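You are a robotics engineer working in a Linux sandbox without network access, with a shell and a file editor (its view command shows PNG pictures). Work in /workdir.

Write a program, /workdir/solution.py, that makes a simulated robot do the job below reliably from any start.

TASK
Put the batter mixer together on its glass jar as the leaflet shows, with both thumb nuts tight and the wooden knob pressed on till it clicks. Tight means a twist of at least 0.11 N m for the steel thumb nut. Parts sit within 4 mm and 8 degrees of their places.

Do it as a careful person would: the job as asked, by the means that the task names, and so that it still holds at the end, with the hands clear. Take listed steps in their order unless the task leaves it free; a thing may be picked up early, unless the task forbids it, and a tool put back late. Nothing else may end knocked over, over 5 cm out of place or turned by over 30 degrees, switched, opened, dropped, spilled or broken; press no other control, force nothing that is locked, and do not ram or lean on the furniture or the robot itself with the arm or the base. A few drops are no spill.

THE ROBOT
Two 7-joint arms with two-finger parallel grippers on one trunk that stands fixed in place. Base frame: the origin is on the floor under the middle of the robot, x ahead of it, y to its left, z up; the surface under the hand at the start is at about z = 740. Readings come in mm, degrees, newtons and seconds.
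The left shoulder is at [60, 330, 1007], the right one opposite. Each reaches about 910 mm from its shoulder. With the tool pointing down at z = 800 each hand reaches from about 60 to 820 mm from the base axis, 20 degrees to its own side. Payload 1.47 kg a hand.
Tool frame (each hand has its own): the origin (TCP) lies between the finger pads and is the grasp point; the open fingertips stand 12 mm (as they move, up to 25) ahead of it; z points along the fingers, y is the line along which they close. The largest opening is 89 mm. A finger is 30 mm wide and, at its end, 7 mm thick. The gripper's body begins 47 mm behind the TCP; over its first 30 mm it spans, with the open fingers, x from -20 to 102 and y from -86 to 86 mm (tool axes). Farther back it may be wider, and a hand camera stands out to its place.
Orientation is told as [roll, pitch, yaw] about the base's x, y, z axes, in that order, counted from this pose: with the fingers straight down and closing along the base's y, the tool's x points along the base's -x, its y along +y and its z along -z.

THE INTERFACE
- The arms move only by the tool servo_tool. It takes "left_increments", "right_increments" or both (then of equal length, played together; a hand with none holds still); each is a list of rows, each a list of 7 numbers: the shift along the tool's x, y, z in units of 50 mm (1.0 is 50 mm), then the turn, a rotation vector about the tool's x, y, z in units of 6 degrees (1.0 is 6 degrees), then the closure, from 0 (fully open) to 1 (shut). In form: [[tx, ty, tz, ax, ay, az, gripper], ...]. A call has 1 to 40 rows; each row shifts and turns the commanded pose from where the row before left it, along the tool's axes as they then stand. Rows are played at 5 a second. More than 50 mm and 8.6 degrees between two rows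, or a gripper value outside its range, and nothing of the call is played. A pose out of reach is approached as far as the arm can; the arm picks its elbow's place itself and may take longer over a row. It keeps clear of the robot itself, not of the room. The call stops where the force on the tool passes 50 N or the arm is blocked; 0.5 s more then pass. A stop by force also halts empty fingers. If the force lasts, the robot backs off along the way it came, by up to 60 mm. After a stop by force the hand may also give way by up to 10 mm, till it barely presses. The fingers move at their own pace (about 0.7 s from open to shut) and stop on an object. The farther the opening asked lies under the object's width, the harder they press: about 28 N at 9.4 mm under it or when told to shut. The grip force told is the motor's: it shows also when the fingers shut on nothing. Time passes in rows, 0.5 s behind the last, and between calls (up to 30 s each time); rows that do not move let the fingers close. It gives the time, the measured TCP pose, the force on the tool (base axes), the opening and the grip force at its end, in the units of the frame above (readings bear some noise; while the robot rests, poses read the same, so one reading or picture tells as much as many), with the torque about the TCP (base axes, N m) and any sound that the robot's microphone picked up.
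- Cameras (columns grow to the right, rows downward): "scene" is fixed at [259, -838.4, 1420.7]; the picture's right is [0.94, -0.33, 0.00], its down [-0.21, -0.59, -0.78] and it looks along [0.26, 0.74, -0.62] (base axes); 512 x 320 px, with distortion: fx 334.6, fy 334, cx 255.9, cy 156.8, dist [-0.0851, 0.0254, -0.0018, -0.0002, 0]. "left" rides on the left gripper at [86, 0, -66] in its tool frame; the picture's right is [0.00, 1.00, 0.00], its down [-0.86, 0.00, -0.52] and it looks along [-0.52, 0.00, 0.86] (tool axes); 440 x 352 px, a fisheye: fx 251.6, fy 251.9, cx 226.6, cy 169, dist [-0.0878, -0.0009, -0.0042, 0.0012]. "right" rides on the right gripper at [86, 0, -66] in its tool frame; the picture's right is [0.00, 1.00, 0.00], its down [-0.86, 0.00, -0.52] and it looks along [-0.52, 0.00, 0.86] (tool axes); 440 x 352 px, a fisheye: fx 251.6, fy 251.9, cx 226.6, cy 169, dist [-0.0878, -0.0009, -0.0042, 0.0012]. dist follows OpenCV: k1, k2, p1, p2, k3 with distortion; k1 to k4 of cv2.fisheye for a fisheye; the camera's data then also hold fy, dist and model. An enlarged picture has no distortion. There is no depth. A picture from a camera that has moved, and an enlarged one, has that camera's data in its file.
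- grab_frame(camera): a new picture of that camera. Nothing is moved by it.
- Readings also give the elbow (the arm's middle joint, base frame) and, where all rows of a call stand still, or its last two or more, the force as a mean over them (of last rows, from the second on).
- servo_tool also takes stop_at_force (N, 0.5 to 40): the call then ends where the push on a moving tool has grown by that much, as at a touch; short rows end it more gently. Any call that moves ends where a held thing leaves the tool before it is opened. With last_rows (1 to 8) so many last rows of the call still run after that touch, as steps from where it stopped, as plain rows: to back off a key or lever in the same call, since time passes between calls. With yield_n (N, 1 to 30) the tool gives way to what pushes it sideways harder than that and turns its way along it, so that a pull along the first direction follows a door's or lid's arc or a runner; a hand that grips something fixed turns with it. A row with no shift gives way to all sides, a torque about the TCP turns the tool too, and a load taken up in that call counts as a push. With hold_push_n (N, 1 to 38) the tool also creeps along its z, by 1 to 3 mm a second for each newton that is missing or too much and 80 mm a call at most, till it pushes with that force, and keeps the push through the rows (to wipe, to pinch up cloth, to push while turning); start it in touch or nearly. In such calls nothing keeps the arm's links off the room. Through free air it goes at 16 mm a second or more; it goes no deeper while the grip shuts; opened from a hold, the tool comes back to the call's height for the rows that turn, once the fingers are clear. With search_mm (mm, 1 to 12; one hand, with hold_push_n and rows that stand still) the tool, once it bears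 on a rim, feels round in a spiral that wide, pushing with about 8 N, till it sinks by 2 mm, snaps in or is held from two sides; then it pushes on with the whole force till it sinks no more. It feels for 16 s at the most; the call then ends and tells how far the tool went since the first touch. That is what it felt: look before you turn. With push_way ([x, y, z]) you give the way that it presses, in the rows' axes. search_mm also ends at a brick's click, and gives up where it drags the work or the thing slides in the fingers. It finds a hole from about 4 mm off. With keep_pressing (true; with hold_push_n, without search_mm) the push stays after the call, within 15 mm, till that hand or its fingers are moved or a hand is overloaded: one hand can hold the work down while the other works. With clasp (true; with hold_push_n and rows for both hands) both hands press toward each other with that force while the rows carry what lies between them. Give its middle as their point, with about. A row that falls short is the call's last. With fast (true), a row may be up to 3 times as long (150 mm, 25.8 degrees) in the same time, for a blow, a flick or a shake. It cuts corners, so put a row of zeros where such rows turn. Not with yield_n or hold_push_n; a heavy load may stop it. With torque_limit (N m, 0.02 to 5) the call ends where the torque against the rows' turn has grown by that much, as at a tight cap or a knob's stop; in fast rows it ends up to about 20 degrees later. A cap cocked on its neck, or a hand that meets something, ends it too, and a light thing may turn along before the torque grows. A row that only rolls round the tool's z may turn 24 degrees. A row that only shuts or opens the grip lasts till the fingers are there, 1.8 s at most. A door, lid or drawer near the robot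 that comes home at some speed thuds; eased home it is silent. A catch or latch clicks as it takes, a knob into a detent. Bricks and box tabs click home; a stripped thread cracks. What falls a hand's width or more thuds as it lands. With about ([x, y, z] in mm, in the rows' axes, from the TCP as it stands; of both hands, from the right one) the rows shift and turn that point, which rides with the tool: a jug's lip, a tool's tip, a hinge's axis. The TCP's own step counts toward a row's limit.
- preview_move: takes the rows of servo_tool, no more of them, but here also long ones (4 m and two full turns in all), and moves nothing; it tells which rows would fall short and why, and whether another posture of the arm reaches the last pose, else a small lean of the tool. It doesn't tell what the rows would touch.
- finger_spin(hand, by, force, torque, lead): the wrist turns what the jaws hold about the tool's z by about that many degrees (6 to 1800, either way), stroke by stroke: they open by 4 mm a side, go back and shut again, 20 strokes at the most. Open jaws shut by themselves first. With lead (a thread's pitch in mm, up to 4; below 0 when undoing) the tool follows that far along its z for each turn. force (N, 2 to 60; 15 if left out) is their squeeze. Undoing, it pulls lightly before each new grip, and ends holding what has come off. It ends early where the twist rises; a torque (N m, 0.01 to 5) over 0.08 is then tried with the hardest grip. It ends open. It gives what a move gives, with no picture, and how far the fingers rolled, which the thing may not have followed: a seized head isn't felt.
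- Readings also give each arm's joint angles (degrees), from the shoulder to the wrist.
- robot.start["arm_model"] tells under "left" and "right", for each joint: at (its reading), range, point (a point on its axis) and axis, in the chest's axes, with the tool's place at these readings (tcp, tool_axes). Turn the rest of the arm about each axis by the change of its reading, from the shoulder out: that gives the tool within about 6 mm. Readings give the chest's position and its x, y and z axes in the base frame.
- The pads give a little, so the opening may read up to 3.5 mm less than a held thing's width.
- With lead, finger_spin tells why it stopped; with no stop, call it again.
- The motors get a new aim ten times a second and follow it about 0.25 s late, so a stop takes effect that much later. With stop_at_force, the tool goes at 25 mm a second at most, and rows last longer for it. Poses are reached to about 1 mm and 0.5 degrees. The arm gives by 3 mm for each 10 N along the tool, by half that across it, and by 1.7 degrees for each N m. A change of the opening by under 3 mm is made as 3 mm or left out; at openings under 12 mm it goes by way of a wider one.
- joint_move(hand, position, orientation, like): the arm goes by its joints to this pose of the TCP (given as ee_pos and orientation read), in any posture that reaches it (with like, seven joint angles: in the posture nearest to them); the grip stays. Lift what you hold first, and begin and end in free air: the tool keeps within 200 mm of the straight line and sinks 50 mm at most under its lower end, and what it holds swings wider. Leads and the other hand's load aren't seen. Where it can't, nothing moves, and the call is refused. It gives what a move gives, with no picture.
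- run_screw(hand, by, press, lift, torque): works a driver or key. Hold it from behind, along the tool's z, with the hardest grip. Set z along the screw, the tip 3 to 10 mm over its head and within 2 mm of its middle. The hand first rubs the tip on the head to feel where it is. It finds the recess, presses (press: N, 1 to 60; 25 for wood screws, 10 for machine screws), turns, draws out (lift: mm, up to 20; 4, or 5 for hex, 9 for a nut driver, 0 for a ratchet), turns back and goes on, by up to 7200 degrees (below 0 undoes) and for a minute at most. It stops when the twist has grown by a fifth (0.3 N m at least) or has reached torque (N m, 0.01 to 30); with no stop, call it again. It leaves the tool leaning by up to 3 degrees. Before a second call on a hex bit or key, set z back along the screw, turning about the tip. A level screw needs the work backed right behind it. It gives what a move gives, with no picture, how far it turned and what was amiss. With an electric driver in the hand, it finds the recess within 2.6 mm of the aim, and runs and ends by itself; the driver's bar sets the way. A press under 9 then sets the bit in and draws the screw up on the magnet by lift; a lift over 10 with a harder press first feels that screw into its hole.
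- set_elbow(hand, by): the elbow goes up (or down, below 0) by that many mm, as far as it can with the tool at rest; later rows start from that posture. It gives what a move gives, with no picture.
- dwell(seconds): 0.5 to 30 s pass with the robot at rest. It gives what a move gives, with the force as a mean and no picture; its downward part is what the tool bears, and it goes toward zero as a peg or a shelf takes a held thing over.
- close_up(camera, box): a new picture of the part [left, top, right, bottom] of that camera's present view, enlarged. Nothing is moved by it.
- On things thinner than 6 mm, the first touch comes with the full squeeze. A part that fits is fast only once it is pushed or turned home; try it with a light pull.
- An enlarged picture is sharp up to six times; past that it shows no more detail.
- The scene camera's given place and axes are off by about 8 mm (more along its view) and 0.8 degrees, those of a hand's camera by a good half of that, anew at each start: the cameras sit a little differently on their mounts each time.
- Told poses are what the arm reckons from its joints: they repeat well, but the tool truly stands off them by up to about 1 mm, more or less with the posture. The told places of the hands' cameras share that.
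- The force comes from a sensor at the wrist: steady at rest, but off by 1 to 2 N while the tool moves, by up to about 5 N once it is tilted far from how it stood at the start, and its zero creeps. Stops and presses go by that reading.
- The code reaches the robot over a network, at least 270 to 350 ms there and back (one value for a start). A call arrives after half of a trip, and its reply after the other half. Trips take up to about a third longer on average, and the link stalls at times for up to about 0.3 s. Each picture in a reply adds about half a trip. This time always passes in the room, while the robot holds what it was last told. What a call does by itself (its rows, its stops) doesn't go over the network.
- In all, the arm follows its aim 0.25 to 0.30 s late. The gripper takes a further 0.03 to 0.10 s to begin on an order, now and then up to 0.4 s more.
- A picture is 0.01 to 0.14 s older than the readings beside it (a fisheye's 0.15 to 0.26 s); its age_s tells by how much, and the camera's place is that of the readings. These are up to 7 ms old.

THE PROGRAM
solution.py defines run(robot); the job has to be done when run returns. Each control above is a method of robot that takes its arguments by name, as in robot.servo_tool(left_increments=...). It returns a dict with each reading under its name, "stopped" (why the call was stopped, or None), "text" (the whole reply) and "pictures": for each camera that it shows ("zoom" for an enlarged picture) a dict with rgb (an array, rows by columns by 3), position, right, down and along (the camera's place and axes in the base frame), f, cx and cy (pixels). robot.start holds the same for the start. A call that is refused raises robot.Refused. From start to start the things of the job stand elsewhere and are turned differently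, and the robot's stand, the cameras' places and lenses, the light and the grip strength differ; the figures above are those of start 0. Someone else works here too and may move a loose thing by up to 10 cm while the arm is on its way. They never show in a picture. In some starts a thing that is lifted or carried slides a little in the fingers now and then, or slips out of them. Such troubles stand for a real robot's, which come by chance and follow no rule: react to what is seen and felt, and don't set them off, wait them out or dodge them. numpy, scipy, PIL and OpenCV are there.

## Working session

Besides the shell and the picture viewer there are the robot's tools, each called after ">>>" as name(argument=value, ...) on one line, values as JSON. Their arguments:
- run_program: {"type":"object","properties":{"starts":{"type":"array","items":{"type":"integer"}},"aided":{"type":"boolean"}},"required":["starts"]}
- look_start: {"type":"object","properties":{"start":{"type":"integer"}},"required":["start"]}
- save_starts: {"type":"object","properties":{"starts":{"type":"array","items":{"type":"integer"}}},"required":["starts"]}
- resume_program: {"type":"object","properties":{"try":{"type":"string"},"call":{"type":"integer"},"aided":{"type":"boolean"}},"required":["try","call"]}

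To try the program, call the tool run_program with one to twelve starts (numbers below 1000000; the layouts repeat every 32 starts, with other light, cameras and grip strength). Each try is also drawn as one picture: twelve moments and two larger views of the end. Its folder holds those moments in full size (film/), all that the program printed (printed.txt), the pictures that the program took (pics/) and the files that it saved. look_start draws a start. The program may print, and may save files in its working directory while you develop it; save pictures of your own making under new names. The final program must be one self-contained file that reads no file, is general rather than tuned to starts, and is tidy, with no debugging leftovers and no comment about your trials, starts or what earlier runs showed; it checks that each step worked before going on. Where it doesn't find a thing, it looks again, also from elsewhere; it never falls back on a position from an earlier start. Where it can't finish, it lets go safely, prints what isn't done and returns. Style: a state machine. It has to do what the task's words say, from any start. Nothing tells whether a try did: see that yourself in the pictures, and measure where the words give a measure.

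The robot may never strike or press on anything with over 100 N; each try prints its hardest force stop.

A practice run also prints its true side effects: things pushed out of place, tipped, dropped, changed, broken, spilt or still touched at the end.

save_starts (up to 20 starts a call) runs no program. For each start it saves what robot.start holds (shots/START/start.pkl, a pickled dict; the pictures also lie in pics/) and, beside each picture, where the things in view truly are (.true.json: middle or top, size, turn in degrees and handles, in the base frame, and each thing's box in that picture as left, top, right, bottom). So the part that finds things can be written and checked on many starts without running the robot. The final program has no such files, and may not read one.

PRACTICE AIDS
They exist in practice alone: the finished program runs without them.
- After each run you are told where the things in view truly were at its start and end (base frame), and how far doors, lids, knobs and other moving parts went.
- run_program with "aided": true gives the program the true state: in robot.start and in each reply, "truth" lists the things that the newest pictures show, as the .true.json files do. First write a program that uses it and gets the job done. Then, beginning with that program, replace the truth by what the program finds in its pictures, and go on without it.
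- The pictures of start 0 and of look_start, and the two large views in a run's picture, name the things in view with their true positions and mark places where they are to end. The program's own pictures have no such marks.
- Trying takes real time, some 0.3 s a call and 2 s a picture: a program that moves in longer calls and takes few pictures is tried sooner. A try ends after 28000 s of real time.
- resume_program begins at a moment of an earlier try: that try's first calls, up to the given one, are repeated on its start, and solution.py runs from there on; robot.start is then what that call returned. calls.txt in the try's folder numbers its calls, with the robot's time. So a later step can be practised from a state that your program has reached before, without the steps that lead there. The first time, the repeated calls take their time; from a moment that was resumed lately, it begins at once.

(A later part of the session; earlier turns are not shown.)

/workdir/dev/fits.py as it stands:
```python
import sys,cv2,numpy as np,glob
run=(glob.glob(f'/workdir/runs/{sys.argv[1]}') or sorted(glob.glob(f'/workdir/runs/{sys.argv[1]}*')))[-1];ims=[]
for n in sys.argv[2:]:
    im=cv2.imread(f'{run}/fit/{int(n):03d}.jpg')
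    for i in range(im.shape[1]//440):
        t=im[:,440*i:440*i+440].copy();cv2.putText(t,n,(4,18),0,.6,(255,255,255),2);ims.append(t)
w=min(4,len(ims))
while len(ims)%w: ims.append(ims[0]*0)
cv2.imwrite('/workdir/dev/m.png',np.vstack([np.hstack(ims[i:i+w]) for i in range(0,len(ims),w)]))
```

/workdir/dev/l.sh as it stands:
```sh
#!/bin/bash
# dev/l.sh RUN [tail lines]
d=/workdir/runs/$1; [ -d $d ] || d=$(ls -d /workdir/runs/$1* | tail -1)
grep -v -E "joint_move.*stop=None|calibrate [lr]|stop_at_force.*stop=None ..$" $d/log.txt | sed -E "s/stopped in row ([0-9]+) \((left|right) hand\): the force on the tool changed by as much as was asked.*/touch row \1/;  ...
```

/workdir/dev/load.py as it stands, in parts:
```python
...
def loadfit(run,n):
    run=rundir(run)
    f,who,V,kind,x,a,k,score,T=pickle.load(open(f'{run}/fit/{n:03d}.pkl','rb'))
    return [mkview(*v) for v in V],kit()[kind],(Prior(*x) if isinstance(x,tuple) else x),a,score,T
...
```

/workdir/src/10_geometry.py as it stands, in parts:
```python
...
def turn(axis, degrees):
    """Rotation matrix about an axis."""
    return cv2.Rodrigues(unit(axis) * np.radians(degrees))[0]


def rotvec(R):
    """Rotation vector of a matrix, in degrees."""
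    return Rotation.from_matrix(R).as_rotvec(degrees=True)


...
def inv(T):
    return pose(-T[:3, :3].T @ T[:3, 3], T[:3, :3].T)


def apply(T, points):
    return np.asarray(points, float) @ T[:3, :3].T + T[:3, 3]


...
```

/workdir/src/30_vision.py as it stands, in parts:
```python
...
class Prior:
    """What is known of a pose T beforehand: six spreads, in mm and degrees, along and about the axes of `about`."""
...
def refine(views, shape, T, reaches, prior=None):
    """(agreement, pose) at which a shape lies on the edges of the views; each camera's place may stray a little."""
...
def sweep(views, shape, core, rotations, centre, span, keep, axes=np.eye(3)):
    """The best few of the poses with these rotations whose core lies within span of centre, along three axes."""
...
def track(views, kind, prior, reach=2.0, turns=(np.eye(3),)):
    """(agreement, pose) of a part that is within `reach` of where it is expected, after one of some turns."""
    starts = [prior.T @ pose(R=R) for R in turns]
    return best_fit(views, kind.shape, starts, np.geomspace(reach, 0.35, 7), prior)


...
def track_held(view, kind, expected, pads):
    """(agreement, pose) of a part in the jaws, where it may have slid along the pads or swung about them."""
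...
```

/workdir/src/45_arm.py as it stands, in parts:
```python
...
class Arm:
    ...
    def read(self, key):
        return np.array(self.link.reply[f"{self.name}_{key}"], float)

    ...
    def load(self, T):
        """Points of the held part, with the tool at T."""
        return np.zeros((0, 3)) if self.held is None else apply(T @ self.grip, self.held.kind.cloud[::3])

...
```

```bash
cd /workdir; dev/l.sh 039_start24 400 200 | sed -n 48,175p
```

```text
 fit31 inspect l jar a=0.61 core [464.6 119.32 764.94] tilt 0.1 yaw -89.8 d [0.18 0.19 0.46] r [-0.04 -0.03 0.27]
 fit32 locate l beater a=0.46 core [449.26 145.31 824.18] tilt 0.7 yaw 1.1 d [0.7 0.03 0.24] r [0.01 0.72 0.65]
== #138 t=364 real=436 beater 2: choose
== #138 t=364 real=436 beater 2: find
 #139 off left [1.38 0.59 1.32] 0.3 at [572.11 268.32 910.03] [] 
 fit33 identify l beater a=0.50 core [564.17 263.58 771.26] tilt 106.3 yaw 75.4
== #142 t=375 real=449 beater 2: plan
 plan left cost 1.6 gcost 0.0 tilt 1 side 77 pitch 105 g [-5.36 0. 43.56] room 30.0 open 11 2.1s
== #142 t=375 real=456 beater 2: pick
 fit34 take l beater a=0.52 core [564.33 263.35 771.45] tilt 106.1 yaw 76.2 d [0.16 -0.23 0.2 ] r [-0.14 0.27 0.06]
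 fit35 held l beater a=0.25 core [564.4 263.38 818.02] d [0. -0. 0.02] r [-0.02 0.28 -0.46]
!! ['pick', 'check_grip'] the beater does not sit in the jaws as it should
== #154 t=406 real=478 beater 2: choose
== #154 t=406 real=478 beater 2: park
 #158 off left [3.29 -1.89 11.79] 0.8 at [364.92 -156.57 819.31] [] [39.5 35.8 23. 91.7 -15.5 62.1 7.6]
 #159 off left [-1.31 1.05 -11.52] 0.9 at [368.21 -158.46 968.91] [] [39.5 29.3 24.8 80.2 -11.8 80.2 5.1]
 #159 blocked left the left hand did not get where it was sent from [366.9 -157.41 957.39] to [364.92 -156.57 819.31] [-0.06 0.11 -0.99] [0.5 -0.86 -0.12]
!! ['park', 'lay_down', 'go', 'go'] the left hand did not get where it was sent
== #159 t=423 real=497 beater 2: choose
== #159 t=423 real=497 beater 2: park
 #160 off left [2.21 -3.29 11.71] 0.5 at [371.88 -149.61 819.31] [] [40.6 34.4 18.8 93.2 -8.7 60. 31.7]
 #161 off left [-1.32 2.44 -11.74] 0.5 at [374.09 -152.9 968.87] [] [40.3 27.1 20.2 82.8 -6.2 77.7 30.7]
 #161 blocked left the left hand did not get where it was sent from [372.77 -150.46 957.12] to [371.88 -149.61 819.31] [-0.11 0.06 -0.99] [0.86 -0.5 -0.12]
!! ['park', 'lay_down', 'go', 'go'] the left hand did not get where it was sent
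== #161 t=428 real=505 beater 2: choose
== #161 t=428 real=505 beater 2: park
 #162 off left [1.95 -3.38 11.47] 0.9 at [355.42 -159.12 819.31] [] [38.8 35.6 26.6 93.4 -21.9 61.6 -16.8]
 #163 off left [-0.9 2.05 -11.4 ] 0.8 at [357.36 -162.5 969.06] [] [38.5 28.3 28.9 82.8 -16.9 79.1 -20.5]
 #163 blocked left the left hand did not get where it was sent from [356.46 -160.45 957.66] to [355.42 -159.12 819.31] [0. 0.12 -0.99] [-0. -0.99 -0.12]
!! ['park', 'lay_down', 'go', 'go'] the left hand did not get where it was sent
== #163 t=434 real=513 beater 2: choose
== #163 t=434 real=513 beater 2: park
 #164 off left [1.88 -3.79 11.13] 0.9 at [374.42 -140.11 819.31] [] [41.9 30.8 14.4 98.8 -1.9 54.5 55.5]
 #165 off left [-0.45 1.92 -11.92] 0.6 at [376.3 -143.91 969.06] [] [41.5 23.2 15.4 88.3 -0.4 73. 55.8]
 #165 blocked left the left hand did not get where it was sent from [375.85 -141.99 957.15] to [374.42 -140.11 819.31] [-0.12 0. -0.99] [0.99 0. -0.12]
!! ['park', 'lay_down', 'go', 'go'] the left hand did not get where it was sent
== #165 t=440 real=522 beater 2: choose
== #165 t=440 real=522 beater 2: park
 #166 off left [1.42 -2.57 11.33] 0.4 at [371.88 -130.61 819.31] [] [44.1 26.8 10.5 105. 3. 49.2 81.8]
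 #167 off left [-1.16 1.9 -11.28] 0.5 at [373.29 -133.18 968.93] [] [43.5 18.1 11.2 95.7 3.8 67.6 82.8]
 #167 blocked left the left hand did not get where it was sent from [372.13 -131.28 957.66] to [371.88 -130.61 819.31] [-0.11 -0.06 -0.99] [0.86 0.5 -0.12]
!! ['park', 'lay_down', 'go', 'go'] the left hand did not get where it was sent
== #167 t=445 real=529 beater 2: choose
== #167 t=445 real=529 beater 2: park
 #170 off left [1.56 -2.1 11.17] 0.4 at [338.96 -149.61 819.31] [] [52.8 26.2 10.2 105.8 -15.3 49.3 -78.1]
 #171 off left [-0.87 1.2 -11.84] 0.2 at [340.52 -151.71 968.9 ] [] [51.2 17.3 12.9 96.9 -11.9 66.9 -81.9]
 #171 blocked left the left hand did not get where it was sent from [339.65 -150.51 957.06] to [338.96 -149.61 819.31] [0.11 0.06 -0.99] [-0.86 -0.5 -0.12]
!! ['park', 'lay_down', 'go', 'go'] the left hand did not get where it was sent
== #171 t=457 real=544 beater 2: choose
== #171 t=457 real=544 beater 2: park
 #174 off left [1.76 -2.65 11.21] 0.3 at [364.92 -123.65 819.31] [] [47.8 22.8 6.8 111.8 5.3 42.4 110. ]
 #175 left {} pos [365.9 -123.8 957.4] F [-0.1 -0.1 -0.2] M [0.02 -0.01 0.01] gap 0.0 stop=stopped in row 7 (left hand): the held thing left the tool; the commanded pose is now the measured one ['hear
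!! ['park', 'lay_down', 'go', 'go', '<genexpr>', '<genexpr>', 'leg', 'line', 'line', 'call'] the beater slipped out of the fingers
== #175 t=468 real=558 beater 2: survey
 #195 off left [0.83 1.38 0.09] 0.7 at [400. 560.87 1100. ] [] 
 stock rails 470,-80; plate 423,336; red gear 310,-258; bridge 469,-84; crank 550,-117; brass gear 568,90; brass gear 311,60; beater 350,-130; thumb nut 568,-215; thumb nut 478,-249; knob 593,-11; sta
== #208 t=526 real=615 beater 2: choose
== #208 t=526 real=615 beater 2: find
 fit36 identify r beater a=0.53 core [351.01 -129.76 766.93] tilt 91.6 yaw 105.7
== #212 t=550 real=631 beater 2: plan
 plan left cost 1.7 gcost 0.0 tilt 2 side -166 pitch 90 g [-14.71 14.71 45. ] room 30.0 open 11 1.5s
== #212 t=550 real=633 beater 2: pick
 #214 off right [0.66 0.47 2.44] 0.3 at [400. -561.13 1100. ] [] 
 #217 off left [-1.73 -0.55 -0.99] 0.5 at [335.36 -133.74 833.21] [] 
 fit37 take l beater a=0.52 core [350.42 -130.23 766.79] tilt 92.3 yaw 106.4 d [-0.6 -0.47 -0.14] r [-0.4 0.6 -0.04]
 fit38 held l beater a=0.53 core [349.97 -129.63 812.1 ] d [-0.08 -0.11 -0.06] r [0.05 -0.64 1.37]
== #225 t=584 real=656 beater 2: hand_over
 refused joint_move was refused: it found no way there; nothing moved
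 fit39 held l beater a=0.55 core [355. -50.51 885.98] d [0.05 -0.08 0.23] r [-0.01 -0.18 -0.07]
 fit40 take r beater a=0.46 core [355.36 -49.55 886.07] tilt 35.3 yaw -39.0 d [0.36 0.96 0.09] r [0.51 0.19 0.32]
 #247 off left [2.21 -0.59 1.12] 0.3 at [400. 560.87 1100. ] [] 
 fit41 held r beater a=0.61 core [355.32 -49.26 885.68] d [-0.14 -0.09 0.16] r [-0.01 0.26 -0.13]
== #248 t=633 real=704 beater 2: fit
 fit42 inspect r jar a=0.65 core [465.49 120.12 764.7 ] tilt 0.1 yaw -90.3 d [-0.79 0.89 -0.24] r [0.18 0.05 -0.48]
 fit43 held r beater a=0.65 core [449.48 92.17 931.83] d [-1.08 -0.03 5.63] r [-0.11 -0.33 0.39]
== #267 t=677 real=749 beater 2: check
 fit44 inspect r jar a=0.60 core [465.26 120.41 764.88] tilt 0.1 yaw -90.1 d [-0.29 -0.24 0.18] r [-0.13 0.03 0.2 ]
 fit45 locate r beater a=0.54 core [449.39 93.93 823.57] tilt 0.2 yaw 89.8 d [-0.48 -0.18 -0.31] r [0.14 -0.19 0. ]
== #274 t=684 real=757 plate: choose
== #274 t=684 real=757 plate: find
 fit46 identify l plate a=0.79 core [423.28 336.36 764.29] tilt 0.1 yaw 20.3
== #283 t=708 real=771 plate: plan
 plan left cost 1.7 gcost 1.1 tilt 0 side 80 pitch 0 g [0. 9. 33.] room 30.0 open 11 3.2s
== #283 t=708 real=774 plate: pick
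 fit47 take l plate a=0.78 core [423.47 336.16 764.15] tilt 0.1 yaw 20.4 d [0.19 -0.2 -0.14] r [0.02 0.05 0.06]
 fit48 held l plate a=0.66 core [424.19 335.73 808.68] d [-0.04 -0.01 -0.02] r [0.15 -0.39 -0.3 ]
== #297 t=739 real=796 plate: fit
 #298 off left [0.04 -1.8 -0.3 ] 0.3 at [463.98 108.9 1013.79] [] 
 fit49 inspect l jar a=0.61 core [464.76 119.26 764.7 ] tilt 0.1 yaw -89.8 d [1.14 -0.49 -0.18] r [0.06 -0.01 0.3 ]
 fit50 locate l beater a=0.52 core [449.29 145.42 823.62] tilt 0.5 yaw 0.7 d [0.61 0.21 -0.08] r [-0.14 0.5 -0.47]
 fit51 locate l beater a=0.61 core [448.62 92.8 824.1 ] tilt 0.0 yaw 89.6 d [-0.4 0.23 0.4 ] r [-0.04 -0.03 -0.51]
 fit52 held l plate a=0.26 core [466.51 117.69 908.66] d [0.52 0.03 0.13] r [-0. -0.06 0.71]
!! ['fit', 'check_grip'] the plate does not sit in the jaws as it should
== #307 t=756 real=820 plate: choose
== #307 t=756 real=820 plate: park
 #309 off left [-1.61 0.89 -0.96] 0.3 at [355.43 -149.11 981.24] [] 
 #312 left {saf: 5} pos [356.8 -148.7 804.6] F [0.3 0.1 0.4] M [-0.1 0.01 0. ] gap 10.1 stop=touch row 21
== #314 t=776 real=842 plate: choose
== #314 t=776 real=842 plate: find
 #315 off left [1.75 -0.84 1.63] 0.1 at [400. 560.87 1100. ] [] 
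 fit53 identify r plate a=0.80 core [358.48 -137.67 763.81] tilt 0.2 yaw 177.6
== #322 t=798 real=856 plate: plan
 plan right cost 1.5 gcost 1.1 tilt 0 side 43 pitch 0 g [0. 9. 33.] room 30.0 open 11 2.4s
== #322 t=798 real=859 plate: pick
 fit54 take r plate a=0.73 core [358.24 -137.64 763.69] tilt 0.0 yaw 177.6 d [-0.25 0.03 -0.13] r [-0.11 0.11 0.04]
 fit55 held r plate a=0.72 core [358.64 -138.08 809.05] d [-0.12 -0.13 -0.34] r [0.09 0.16 0.31]
== #332 t=820 real=876 plate: fit
 #333 off right [-1.51 1.19 -0.07] 0.2 at [334.98 120.16 961.94] [] 
 fit56 inspect r jar a=0.62 core [465.13 120.29 764.73] tilt 0.1 yaw -90.0 d [-1.02 0.37 0.03] r [-0.05 -0.06 -0.14]
 fit57 locate r beater a=0.39 core [446.23 146.09 823.79] tilt 2.8 yaw 3.2 d [-2.9 -0.15 0.06] r [0.39 -2.76 2.73]
 fit58 locate r beater a=0.50 core [449.12 94.19 824.13] tilt 0.5 yaw 89.7 d [-0.08 0.03 0.4 ] r [0.35 -0.32 0.21]
 fit59 held r plate a=0.69 core [462.33 121.48 907.8 ] d [-0.05 0.02 0.09] r [-0.02 0.07 -0.12]
 #347 right {saf: 5} pos [471.3 122.6 922.2] F [-0.2 -0.4 -1. ] M [0.1 -0.03 0. ] gap 10.1 stop=touch row 10
 #349 right {saf: 5} pos [471.4 122.6 918. ] F [-0.4 -0.4 0.7] M [0.12 -0.04 0. ] gap 10.1 stop=touch row 9
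 #351 right {saf: 5} pos [471.5 123.7 919.4] F [-0.5 -0.3 0.9] M [0.12 -0.04 0. ] gap 10.1 stop=touch row 5
 #353 right {saf: 5} pos [470.3 123.3 919.4] F [-0.4 -0.3 1.1] M [0.12 -0.03 0. ] gap 10.1 stop=touch row 6
 #355 right {saf: 5} pos [468.9 122.8 919.5] F [-0.4 -0.2 0.9] M [0.1 -0.04 0.01] gap 10.1 stop=touch row 6
 #357 right {saf: 5} pos [470.7 122.2 919. ] F [-0.4 -0.3 1.1] M [0.14 -0.04 0. ] gap 10.1 stop=touch row 7
 #359 right {saf: 5} pos [470.3 121.5 919.1] F [-0.3 -0.3 0.8] M [0.11 -0.03 0.01] gap 10.1 stop=touch row 7
 #361 right {saf: 5} pos [472.5 123.9 919. ] F [-0.6 -0.4 0.9] M [0.13 -0.06 0. ] gap 10.1 stop=touch row 6
 #363 right {saf: 5} pos [471.6 123.9 919.2] F [-0.5 -0.3 0.6] M [0.11 -0.06 0. ] gap 10.1 stop=touch row 6
 #365 right {saf: 5} pos [469.4 124.9 919.3] F [-0.4 -0.1 0.7] M [0.09 -0.05 0.01] gap 10.1 stop=touch row 6
 #367 right {saf: 5} pos [469.8 122.7 919.4] F [-0.5 -0.3 0.5] M [0.11 -0.06 0.01] gap 10.1 stop=touch row 7
 #369 right {saf: 5} pos [469.2 122.8 919.6] F [-0.5 -0.2 0.8] M [0.1 -0.06 0. ] gap 10.1 stop=touch row 6
 #371 right {saf: 5} pos [470. 121.3 919.2] F [-0.4 -0.1 1.1] M [0.1 -0.03 0. ] gap 10.1 stop=touch row 6
 #373 right {saf: 5} pos [470.5 121.3 918.5] F [-0.5 0. 0.4] M [0.06 -0.06 0. ] gap 10.1 stop=touch row 7
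 #375 right {saf: 5} pos [473.2 122. 918.5] F [-0.4 -0.1 0.3] M [0.07 -0.05 0. ] gap 10.1 stop=touch row 7
!! ['fit'] the plate does not go on
```

```bash
cd /workdir; ls runs/039_start24 | head -20; sed -n 155,180p runs/039_start24/calls.txt | cut -c1-330; cat dev/debug.py | head -120
```

```text
calls.txt
film
film.png
fit
log.txt
pics
printed.txt
solution.py
state
survey1.pkl
survey2.pkl
155 409.4 s servo_tool
156 411.8 s servo_tool
157 416.9 s servo_tool
158 419.9 s servo_tool
159 422.7 s servo_tool
160 425.2 s servo_tool
161 428.0 s servo_tool
162 431.0 s servo_tool
163 433.7 s servo_tool
164 437.6 s servo_tool
165 440.3 s servo_tool
166 442.7 s servo_tool
167 445.4 s servo_tool
168 447.1 s servo_tool
169 451.5 s joint_move
170 454.0 s servo_tool
171 456.7 s servo_tool
172 458.4 s servo_tool
173 463.3 s joint_move
174 465.6 s servo_tool
175 468.2 s servo_tool
176 470.2 s servo_tool
177 476.1 s servo_tool
178 476.5 s close_up
179 478.8 s servo_tool
180 479.1 s close_up


# ======== dev layer
import pickle, os, time, sys, traceback, json
np.set_printoptions(precision=2, suppress=True, linewidth=200)
N = dict(calls=0, fit=0, t0=time.time())
JOB = [None]
LOG = open('log.txt', 'w')
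def log(*a): print(*a, file=LOG, flush=True)
_call = Link.call
def call(self, control, **kw):
    try: s = _call(self, control, **kw)
    except Trouble as t: log('   refused', t); raise
    N['calls'] += 1
    r = self.reply
    snd = r.get('sound') or r.get('sounds')
    extra = {k: v for k, v in kw.items() if 'increments' not in k and k not in ('position', 'orientation', 'like', 'box', 'camera')}
    if s or control not in ('servo_tool', 'close_up') or extra or 'heard' in r['text']:
        h = kw.get('hand') or ('left' if 'left_increments' in kw else 'right')
        log(f"   #{N['calls']} {control} {h} {extra} pos {np.array(r[h+'_ee_pos'])} F {np.array(r[h+'_force'])} M {np.array(r[h+'_wrist_torque'])} gap {r[h+'_finger_gap']} stop={s}",
            [l for l in r['text'].split('\n') if 'heard' in l or 'olled' in l])
    N['last'] = r['text']
    if CFG.get('text') and control in CFG['text']: log(r['text'])
    for k in [k for k in r if 'times;' in k or 'stopped in' in k]: del r[k]
    return s
Link.call = call
_go = Arm.go
def go(self, T, gap=None):
    t = time.time()
    try: _go(self, T, gap)
    except Blocked as b:
        log(f"   #{N['calls']} blocked {self.name} {b} from {self.tool[:3, 3]} to {T[:3, 3]} {T[:3, 2]} {T[:3, 0]}"); dump(JOB[0], 'blocked', (self.name, T)); raise
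Arm.go = go
_ln = Arm.line
def line(self, *a, **k):
    s = _ln(self, *a, **k); T = a[-1]; e = self.tool[:3, 3] - self.aim[:3, 3]
    if norm(e) > 1.8 or turn_between(self.tool, self.aim) > .7: log(f"   #{N['calls']} off {self.name} {e} {turn_between(self.tool, self.aim):.1f} at {T[:3, 3]}", [l[:200] for l in N['last'].split('\n') if 'reach' in l or 'would' in l], self.joints if norm(e) > 8 else '')
    return s
Arm.line = line
def overlay(tag, views, kind, T, a):
    N['fit'] += 1
    ims = []
    for v in views[:3]:
        im = v.rgb.copy()
        for u in v.visible(kind.shape, T)[1]: im[int(round(u[1])), int(round(u[0]))] = (255, 0, 0) if 'red' not in kind.name else (0, 255, 255)
        ims.append(cv2.resize(im, (440, 440)))
    os.makedirs('fit', exist_ok=True)
    cv2.imwrite(f"fit/{N['fit']:03d}.jpg", np.hstack(ims)[:, :, ::-1], [1, 92])
def wrap_fit(f):
    def g(views, kind, x, *a, **k):
        t = time.time(); score, T = f(views, kind, x, *a, **k)
        who = sys._getframe(1).f_code.co_name
        if sys._getframe(2).f_code.co_name in ('examine', 'track_held') or who == 'track_held': return score, T
        overlay(who, views, kind, T, score)
        d = ''
        if isinstance(x, Prior):
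            A = x.about[:3, :3]; d = f" d {(apply(T, kind.core) - apply(x.T, kind.core)) @ A} r {rotvec(T[:3, :3] @ x.T[:3, :3].T) @ A}"
        log(f"  fit{N['fit']} {who} {views[0].name[0]} {kind.name} a={score:.2f} core {apply(T, kind.core)} tilt {angle(T[:3, 2], Z):.1f} yaw {bearing(T[:3, 0]):.1f}{d}")
        if CFG.get('keep', 1): pickle.dump((f.__name__, who, [(v.name, dict(rgb=cv2.imencode('.png', v.rgb)[1], **v.lens), v.told, v.camera, [(NAMES.get(id(s), 'finger'), at) for s, at in v.screens]) for v in views], kind.name, x if not isinstance(x, Prior) else (x.T, x.spread, x.about), a, k, score, T), open(f"fit/{N['fit']:03d}.pkl", 'wb'))
        return score, T
    return g
_track = track
NAMES = {id(k.shape): n for n, k in kit().items()}
recognise, track, seek = wrap_fit(recognise), wrap_fit(track), wrap_fit(seek)
_rl = recognise_level
def recognise_level(view, kind, c):
    global track
    keep, track = track, _track
    try: return wrap_fit(lambda V, k, c: _rl(V[0], k, c))([view], kind, c)
    finally: track = keep
_th = track_held
def track_held(view, kind, E, pads):
    score, T = _th(view, kind, E, pads); overlay('', [view], kind, T, score); A = pads[:3, :3]
    log(f"  fit{N['fit']} held {view.name[0]} {kind.name} a={score:.2f} core {apply(T, kind.core)} d {(apply(T @ inv(E), pads[:3, 3]) - pads[:3, 3]) @ A} r {rotvec(T[:3, :3] @ E[:3, :3].T) @ A}")
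    v = view; pickle.dump(('held', '', [(v.name, dict(rgb=cv2.imencode('.png', v.rgb)[1], **v.lens), v.told, v.camera, [(NAMES.get(id(s), 'finger'), at) for s, at in v.screens])], kind.name, E, (pads,), {}, score, T), open(f"fit/{N['fit']:03d}.pkl", 'wb'))
    return score, T
_cal = calibrate
def calibrate(kind, S):
    D, z, T, s = _cal(kind, S); log('  calibrated', len(S), D[:3, 3], rotvec(D[:3, :3]), np.degrees(z), T[:3, 3], 'stray %.2f' % s, 'a=%.2f' % agreement([x[0] for x in S], kind.shape, T)); return D, z, T, s
_pp = plan_pick
def plan_pick(world, arms, thing, *a):
    t = time.time(); p = _pp(world, arms, thing, *a)
    if p: T = thing.T @ p[2].T; log(f"  plan {p[1].name} cost {p[0]:.1f} gcost {p[2].cost:.1f} tilt {angle(T[:3, 2], -Z):.0f} side {bearing(T[:3, 0]):.0f} pitch {angle(p[2].T[:3, 2], -Z):.0f} g {p[2].T[:3, 3]} room {Obstacles(world, None, thing).from_hand(T, p[3]):.1f} open {p[3] - p[2].width:.0f} {time.time() - t:.1f}s")
    else: log(f'  plan none {time.time() - t:.1f}s')
    return p
_ts = Job.take_stock
def take_stock(self):
    pickle.dump({t: (v.name, dict(rgb=cv2.imencode('.png', v.rgb)[1], **v.lens), v.told, v.camera, []) for t, v in self.views.items()}, open(f'survey{self.surveys}.pkl', 'wb'))
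    _ts(self)
    log('  stock', '; '.join(f'{t.kind.name} {t.core[0]:.0f},{t.core[1]:.0f}' for t in self.world.things()), 'board', self.world.board[:3, 3], 'leaf', len(self.world.sheet) and self.world.sheet[24])
Job.take_stock = take_stock
class P(pickle.Pickler):
    def persistent_id(self, o):
        if isinstance(o, Kind): return ('kind', o.name)
        if isinstance(o, Step): return ('step', o.label)
        if isinstance(o, Link): return ('link', 0)
        if isinstance(o, Job): return ('job', 0)
        if isinstance(o, type) and globals().get(o.__name__) is o: return ('cls', o.__name__)
class U(pickle.Unpickler):
    def persistent_load(self, i):
        return {'kind': lambda: kit()[i[1]], 'step': lambda: [s for s in STEPS if s.label == i[1]][0], 'link': lambda: JOB[0].link, 'job': lambda: JOB[0], 'cls': lambda: globals()[i[1]]}[i[0]]()
def dump(self, name, extra=None):
    os.makedirs('state', exist_ok=True)
    keep = [a.postures for a in self.arms]
    for a in self.arms: a.postures = {}
    self.extra = extra
    with open(f"state/{N['calls']}_{name}.pkl", 'wb') as f: P(f).dump((name, {**self.__dict__, 'views': {}}, {k: v for k, v in self.link.reply.items() if k != 'pictures'}, N['fit']))
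    for a, k in zip(self.arms, keep): a.postures = k
_adv = Job.advance
def advance(self, state):
    name = state.__name__; label = self.todo[0].label if self.todo else 'end'
    log(f"== #{N['calls']} t={self.link.reply['time_s']:.0f} real={time.time() - N['t0']:.0f} {label}: {name}")
    dump(self, name)
    if CFG.get('stop') in (f'{label}:{name}', label): return None
    if CFG.get('hook') and CFG['hook'][0] == f'{label}:{name}':
        exec(open(CFG['hook'][1]).read(), globals()); return hook(self)
    return _adv(self, state)
Job.advance = advance
_rec = Job.recover
def recover(self, t):
```

```bash
cd /workdir; python3 dev/fits.py 039_start24 34 35 52 57; ls runs/039_start24/film runs/039_start24/pics | head -30; cat runs/039_start24/printed.txt | tail -40
```

```text
runs/039_start24/film:
00_0s.png
01_53s.png
02_112s.png
03_201s.png
04_370s.png
05_508s.png
06_796s.png
07_1038s.png
08_1283s.png
09_1644s.png
10_1960s.png
11_2308s.png

runs/039_start24/pics:
000_left.json
000_left.png
000_right.json
000_right.png
000_scene.json
000_scene.png
005_zoom.json
005_zoom.png
007_zoom.json
007_zoom.png
010_zoom.json
010_zoom.png
012_zoom.json
012_zoom.png
015_zoom.json
beater 1: in place
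beater 2: the beater does not sit in the jaws as it should
beater 2: the left hand did not get where it was sent
beater 2: the left hand did not get where it was sent
beater 2: the left hand did not get where it was sent
beater 2: the left hand did not get where it was sent
beater 2: the left hand did not get where it was sent
beater 2: the left hand did not get where it was sent
beater 2: the beater slipped out of the fingers
beater 2: in place
plate: the plate does not sit in the jaws as it should
plate: the plate does not go on
plate: the plate does not sit in the jaws as it should
plate: in place
brass gear 1: in place
brass gear 2: in place
red gear: in place
bridge: in place
thumb nut 1: in place
thumb nut 2: in place
crank: in place
knob: in place
The mixer is put together.
```

View /workdir/dev/m.png

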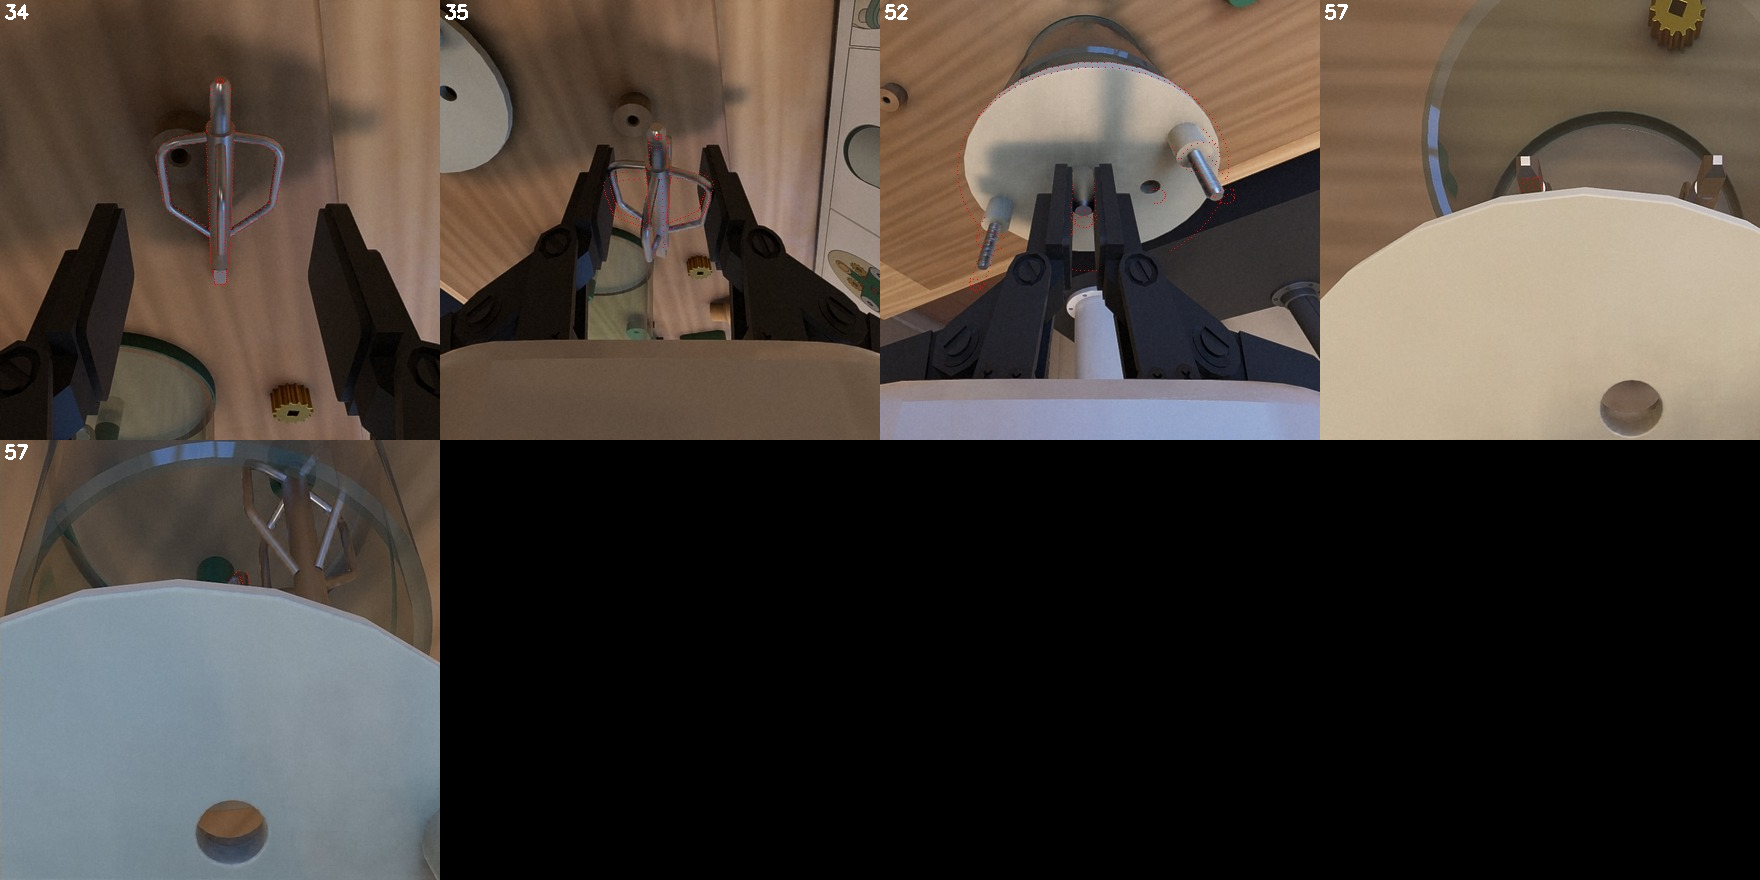

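```bash
cd /workdir; cat dev/load.py; cat > /tmp/h1.py <<'E'
import sys; sys.path.insert(0,'/workdir/dev')
exec(open('/workdir/dev/load.py').read())
np.set_printoptions(precision=2,suppress=True)
import time
for n in (35,52):
    views,kind,E,a,score,T=loadfit('039_start24',n)
    pads=a[0]; v=views[0]; A=pads[:3,:3]
    t=time.time(); s,T=track_held(v,kind,E,pads); print(n,'now',s,time.time()-t)
    pivot=apply(inv(E),pads[:3,3])
    res=[]
    rots=[turn(A[:,1],sw)@turn(A[:,0],rx)@E[:3,:3]@turn(Z,sp) for sw in range(-48,49,6) for rx in (-10,0,10) for sp in (-16,-8,0,8,16)]
    for depth in (-6,0,6,12,18):
        for S in sweep([v],kind.shape,pivot,rots,apply(pads,[0,0,depth]),(12,2,4),3,A):
            res.append(refine([v],kind.shape,S,np.geomspace(3,.35,10),Prior(S,(4,1,4,5,5,5),pads)))
    res.sort(key=lambda r:-r[0])
    for s,T in res[:5]: print('  %.2f'%s,(apply(T@inv(E),pads[:3,3])-pads[:3,3])@A,rotvec(T[:3,:3]@E[:3,:3].T)@A)
E
export OMP_NUM_THREADS=1; python3 /tmp/h1.py
```

```text
import glob,pickle,time,json,os,sys
for _f in sorted(glob.glob('/workdir/src/*.py')): exec(compile(open(_f).read(),_f,'exec'),globals())
np.set_printoptions(precision=2,suppress=True,linewidth=170)
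def truth(s):
    seen={}
    for c in ['scene','left','right']:
        for t in json.load(open(f'/workdir/shots/{s%32}/pics/000_{c}.true.json'))['things']:
            seen[(t['name'],tuple(t['centre']))]=t
    return list(seen.values())
def sheet(name,ims,n=4):
    ims=list(ims)
    while len(ims)%n: ims.append(ims[0]*0)
    cv2.imwrite(name,np.vstack([np.hstack(ims[i:i+n]) for i in range(0,len(ims),n)])[:,:,::-1])
def mkview(name,pic,told,cam,scr):
    p=dict(pic);p['rgb']=cv2.imdecode(p['rgb'],1);p.update(position=told[:3,3],right=told[:3,0],down=told[:3,1],along=told[:3,2])
    return View(p,name,told,inv(told)@cam,[(kit()[n].shape if n in kit() else finger_shape(),at) for n,at in scr])
def rundir(run):
    return f'/workdir/runs/{run}' if os.path.isdir(f'/workdir/runs/{run}') else sorted(glob.glob(f'/workdir/runs/{run}*'))[-1]
def loadfit(run,n):
    run=rundir(run)
    f,who,V,kind,x,a,k,score,T=pickle.load(open(f'{run}/fit/{n:03d}.pkl','rb'))
    return [mkview(*v) for v in V],kit()[kind],(Prior(*x) if isinstance(x,tuple) else x),a,score,T
def dots(v,shape,T,z=2,col=(255,0,0),im=None):
    im=cv2.resize(v.rgb,None,fx=z,fy=z,interpolation=cv2.INTER_CUBIC) if im is None else im
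    for u in v.visible(shape,T)[1]: cv2.circle(im,tuple(np.round((u+.5)*z-.5).astype(int)),1,col,-1)
    return im
def loadstate(run,name):
    run=rundir(run)
    job=Job.__new__(Job);link=Link.__new__(Link)
    class U(pickle.Unpickler):
        def persistent_load(self,i):
            return {'kind':lambda:kit()[i[1]],'step':lambda:[s for s in STEPS if s.label==i[1]][0],'link':lambda:link,'job':lambda:job,'cls':lambda:globals()[i[1]]}[i[0]]()
    n,d,reply,_=U(open(f'{run}/state/{name}.pkl','rb')).load()
    job.__dict__.update(d);link.reply=reply
    job.world.__dict__.setdefault('bumps',[])
    for a in job.arms:
        a.__dict__.setdefault('zeros',np.zeros(7));a.__dict__.setdefault('shunned',[]);a.__dict__.setdefault('stuck',False);a.chain.__dict__.setdefault('column',balls(a.chain.shoulder - 270 * Z, a.chain.shoulder, 110, 5))
    return job
35 now 0.2514999703629142 0.5441708564758301
  0.46 [-7.65  2.74  6.62] [-12.64  -5.96   0.07]
  0.45 [-10.7    2.62   7.87] [-11.07  -3.24   0.25]
  0.44 [-1.92  3.06  2.22] [-12.48  -2.92   1.19]
  0.44 [-11.34   2.51   8.47] [-10.55  -2.93   0.18]
  0.40 [-8.67  2.12  8.03] [-9.56 -2.99  0.46]
52 now 0.2617738581975179 0.5679848194122314
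  0.67 [-1.18  0.03  7.81] [-0.03  4.3   2.4 ]
  0.67 [-1.18  0.04  7.83] [-0.01  4.25  2.38]
  0.63 [-1.14  0.13  7.85] [0.03 4.17 3.08]
  0.34 [-2.46  1.09 12.19] [-1.57  2.13  4.83]
  0.28 [1.93 0.06 2.54] [ -1.82 -11.63   5.76]
```

```bash
cd /workdir; cat build.sh; cat > solution.py <<'E'
def run(robot):
    print(robot.start["text"])
    r = robot.dwell(seconds=2)
    print(r["text"])
    r = robot.grab_frame(camera="left")
    r = robot.close_up(camera="scene", box=[150,100,350,260])
E
```

```text
#!/bin/bash
# ./build.sh '{"stop":"plate"}'  -> dev build;  ./build.sh final -> clean build
cd /workdir
if [ "$1" = final ]; then cat src/*.py > solution.py; else (cat src/*.py; echo "CFG = ${1:-{\}}"; cat dev/debug.py) > solution.py; fi
python3 -m py_compile solution.py && rm -rf __pycache__ && wc -l solution.py
```

>>> resume_program(try="039_start24", call=158)

```text
start 24: the program ran to its end; ended at 424 s after 3 calls; force stops 0; side effects: mixer beater1 is still touched; picture: runs/040_start24/film.png
truly, at the start (base frame, mm): wire beater middle [321.0, 128.0, 771.0], turned 74.0 degrees; wire beater middle [564.0, 265.0, 771.0], turned -13.0 degrees; cream gear plate middle [423.0, 337.0, 775.0], turned 21.0 degrees; small brass gear middle [571.0, 91.0, 758.0], turned -20.0 degrees; small brass gear middle [311.0, 60.0, 758.0], turned 160.0 degrees; large red gear middle [310.0, -259.0, 779.0], turned 166.0 degrees; green bridge middle [470.0, -80.0, 764.0], turned -90.0 degrees; green crank middle [549.0, -115.0, 767.0], turned 5.0 degrees; steel thumb nut middle [477.0, -248.0, 759.0], turned 69.0 degrees; steel thumb nut middle [565.0, -213.0, 759.0], turned -170.0 degrees; wooden crank knob middle [590.0, -9.0, 764.0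], turned -96.0 degrees; glass mixer jar middle [465.0, 120.0, 807.0], turned -90.0 degrees; oak parts board middle [445.0, 120.0, 754.0], turned -90.0 degrees
truly, at the end (base frame, mm): wire beater middle [449.0, 146.0, 823.0], turned 91.0 degrees; wire beater middle [369.0, -158.0, 815.0], turned 165.0 degrees; cream gear plate middle [423.0, 337.0, 775.0], turned 20.0 degrees; small brass gear middle [571.0, 91.0, 758.0], turned -20.0 degrees; small brass gear middle [311.0, 60.0, 758.0], turned 160.0 degrees; large red gear middle [310.0, -259.0, 779.0], turned 166.0 degrees; green bridge middle [470.0, -80.0, 764.0], turned -90.0 degrees; green crank middle [549.0, -115.0, 767.0], turned 5.0 degrees; steel thumb nut middle [477.0, -248.0, 759.0], turned 69.0 degrees; steel thumb nut middle [565.0, -213.0, 759.0], turned -170.0 degrees; wooden crank knob middle [591.0, -9.0, 764.0], turned -96.0 degrees; glass mixer jar middle [465.0, 120.0, 807.0], turned -90.0 degrees; oak parts board middle [445.0, 120.0, 754.0], turned -90.0 degrees; pot stand frame middle [555.0, -715.0, 749.0], turned -90.0 degrees; dark slat middle [655.0, -685.0, 749.0], turned -88.0 degrees
time_s: 419.9
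left_ee_pos: [369.3, -157.7, 831.6]
left_orientation: [-0.4, -6.3, 120.3]
left_force: [0.6, 1.6, 17.1]
left_wrist_torque: [0.13, -0.06, 0.0]
left_finger_gap: 31.1
left_gripper_force: 27.6
left_joint angles: [39.5, 35.8, 23.0, 91.7, -15.5, 62.1, 7.6]
left_elbow: [210.0, 180.0, 1215.9]
right_ee_pos: [401.6, -561.5, 1099.3]
right_orientation: [-0.1, -0.1, -179.9]
right_force: [-0.2, 0.5, 0.5]
right_wrist_torque: [-0.05, -0.04, -0.01]
right_finger_gap: 66.1
right_gripper_force: 0.0
right_joint angles: [-4.5, -13.9, -25.5, 108.2, -5.9, 84.5, -28.8]
right_elbow: [33.9, -351.2, 1303.0]
left joints allow a turn about the tool's z of: [200.0, -210.0]
chest position: [-0.3, 0.0, 1007.0]
chest axes: [[1.0, 0.0, 0.0002], [0.0, 1.0, -0.0001], [-0.0002, 0.0001, 1.0]]
time_s: 422.8
left_ee_pos: [369.2, -157.8, 831.6]
left_orientation: [-0.4, -6.3, 120.2]
left_force: [0.5, 1.4, 16.9]
left_mean force: [0.59, 1.55, 16.98]
left_wrist_torque: [0.13, -0.03, 0.01]
left_finger_gap: 31.1
left_gripper_force: 28.2
left_joint angles: [39.5, 35.8, 23.0, 91.7, -15.5, 62.1, 7.6]
left_elbow: [210.0, 180.0, 1215.9]
right_ee_pos: [401.6, -561.5, 1099.3]
right_orientation: [-0.1, -0.1, -179.9]
right_force: [-0.2, 0.3, 0.5]
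right_mean force: [-0.2, 0.35, 0.47]
right_wrist_torque: [-0.02, -0.03, 0.0]
right_finger_gap: 66.1
right_gripper_force: 0.0
right_joint angles: [-4.5, -13.9, -25.5, 108.2, -5.9, 84.5, -28.8]
right_elbow: [33.9, -351.2, 1303.0]
chest position: [-0.3, 0.0, 1007.0]
chest axes: [[1.0, 0.0, 0.0002], [0.0, 1.0, -0.0001], [-0.0002, 0.0001, 1.0]]
```

```bash
cd /workdir; ./build.sh '{"troubles":12}'; cat dev/ed.py; cat > /tmp/h2.py <<'E'
exec(open('/workdir/dev/load.py').read())
views,kind,E,a,score,T=loadfit('039_start24',52)
pads=a[0]; v=views[0]; A=pads[:3,:3]
def show(s,T): print('  %.2f'%s,(apply(T@inv(E),pads[:3,3])-pads[:3,3])@A,rotvec(T[:3,:3]@E[:3,:3].T)@A)
swings = [turn(pads[:3, 1], swing) @ E[:3, :3] for swing in range(-40, 41, 4)]
pivot = apply(inv(E), pads[:3, 3])
starts = [S for depth in (0, 6, 12) for S in sweep([v], kind.shape, pivot, swings, apply(pads, [0, 0, depth]), (12, 0, 5), 2, pads[:3, :3])]
for S in starts:
    show(0,S); show(*track([v], kind, Prior(S, (3, 0.15, 3, 0.15, 4, 1), pads), 3)); show(*track([v], kind, Prior(S, (3, 0.15, 3, 0.15, 4, 3), pads), 3))
E
export OMP_NUM_THREADS=1; python3 /tmp/h2.py; grep -h " held " runs/03[59]*/log.txt | awk '{print $4,$5,$6}' | sed -E 's/ core//; s/^(brass|red|thumb) (gear|nut)/\1_\2/' | awk '{split($2,a,"="); k=$1; n[k]++; s[k]+=a[2]; if(a[2]<0.4) low[k]=low[k]" "a[2]} END{for(k in n) print k,n[k],s[k]/n[k],low[k]}'
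```

```text
2348 solution.py
def sub(f,a,b,n=1):
    f=F(f);s=open(f).read(); assert a in s,(f,a); open(f,'w').write(s.replace(a,b,n))
def cut(f,a,b,new=''):
    f=F(f);s=open(f).read(); i=s.index(a); j=s.index(b,i) if b else len(s); open(f,'w').write(s[:i]+new+s[j:])
def F(f):
    import glob
    return f if '/' in f else glob.glob(f'/workdir/src/*{f}.py')[0]
  0.00 [-2.8 -0.   4.9] [-0. -8. -0.]
  0.20 [-1.95 -0.01  5.56] [-0.05 -7.01  0.53]
  0.21 [-1.94 -0.01  5.56] [-0.02 -6.98  0.64]
  0.00 [-0.7  0.   4.9] [ -0. -12.  -0.]
  0.24 [0.61 0.   4.37] [  0.03 -11.    -0.09]
  0.23 [ 0.58 -0.02  4.43] [  0.01 -10.99  -0.23]
  0.00 [-4.9  0.  10.9] [-0.  4.  0.]
  0.24 [-3.52  0.11  8.91] [-0.04  4.41 -0.17]
  0.25 [-3.55  0.06  8.66] [ 0.05  4.6  -0.46]
  0.00 [-5.6  0.  10.9] [-0.  8. -0.]
  0.22 [-3.18 -0.08  8.07] [ 0.12  8.25 -0.1 ]
  0.22 [-3.21 -0.08  8.01] [ 0.13  7.98 -0.19]
  0.00 [-9.1 -0.  16.9] [-0.  4.  0.]
  0.13 [-9.11  0.11 16.23] [ 0.    1.71 -0.4 ]
  0.13 [-9.13  0.11 16.22] [ 0.02  1.73 -0.53]
  0.00 [-6.3 -0.  16.9] [-0. -4.  0.]
  0.15 [-5.27 -0.13 16.89] [ 0.08 -4.48  0.39]
  0.15 [-5.26 -0.14 16.86] [ 0.08 -4.53  0.5 ]
{} 10 0           
red_gear 31 0.587097 
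plate 35 0.641143  0.26 0.27
knob 32 0.6225 
crank 28 0.636786 
thumb_nut 60 0.649 
bridge 31 0.765484 
brass_gear 64 0.688438 
beater 132 0.519015  0.39 0.38 0.31 0.39 0.39 0.36 0.39 0.25 0.36 0.32 0.32
```

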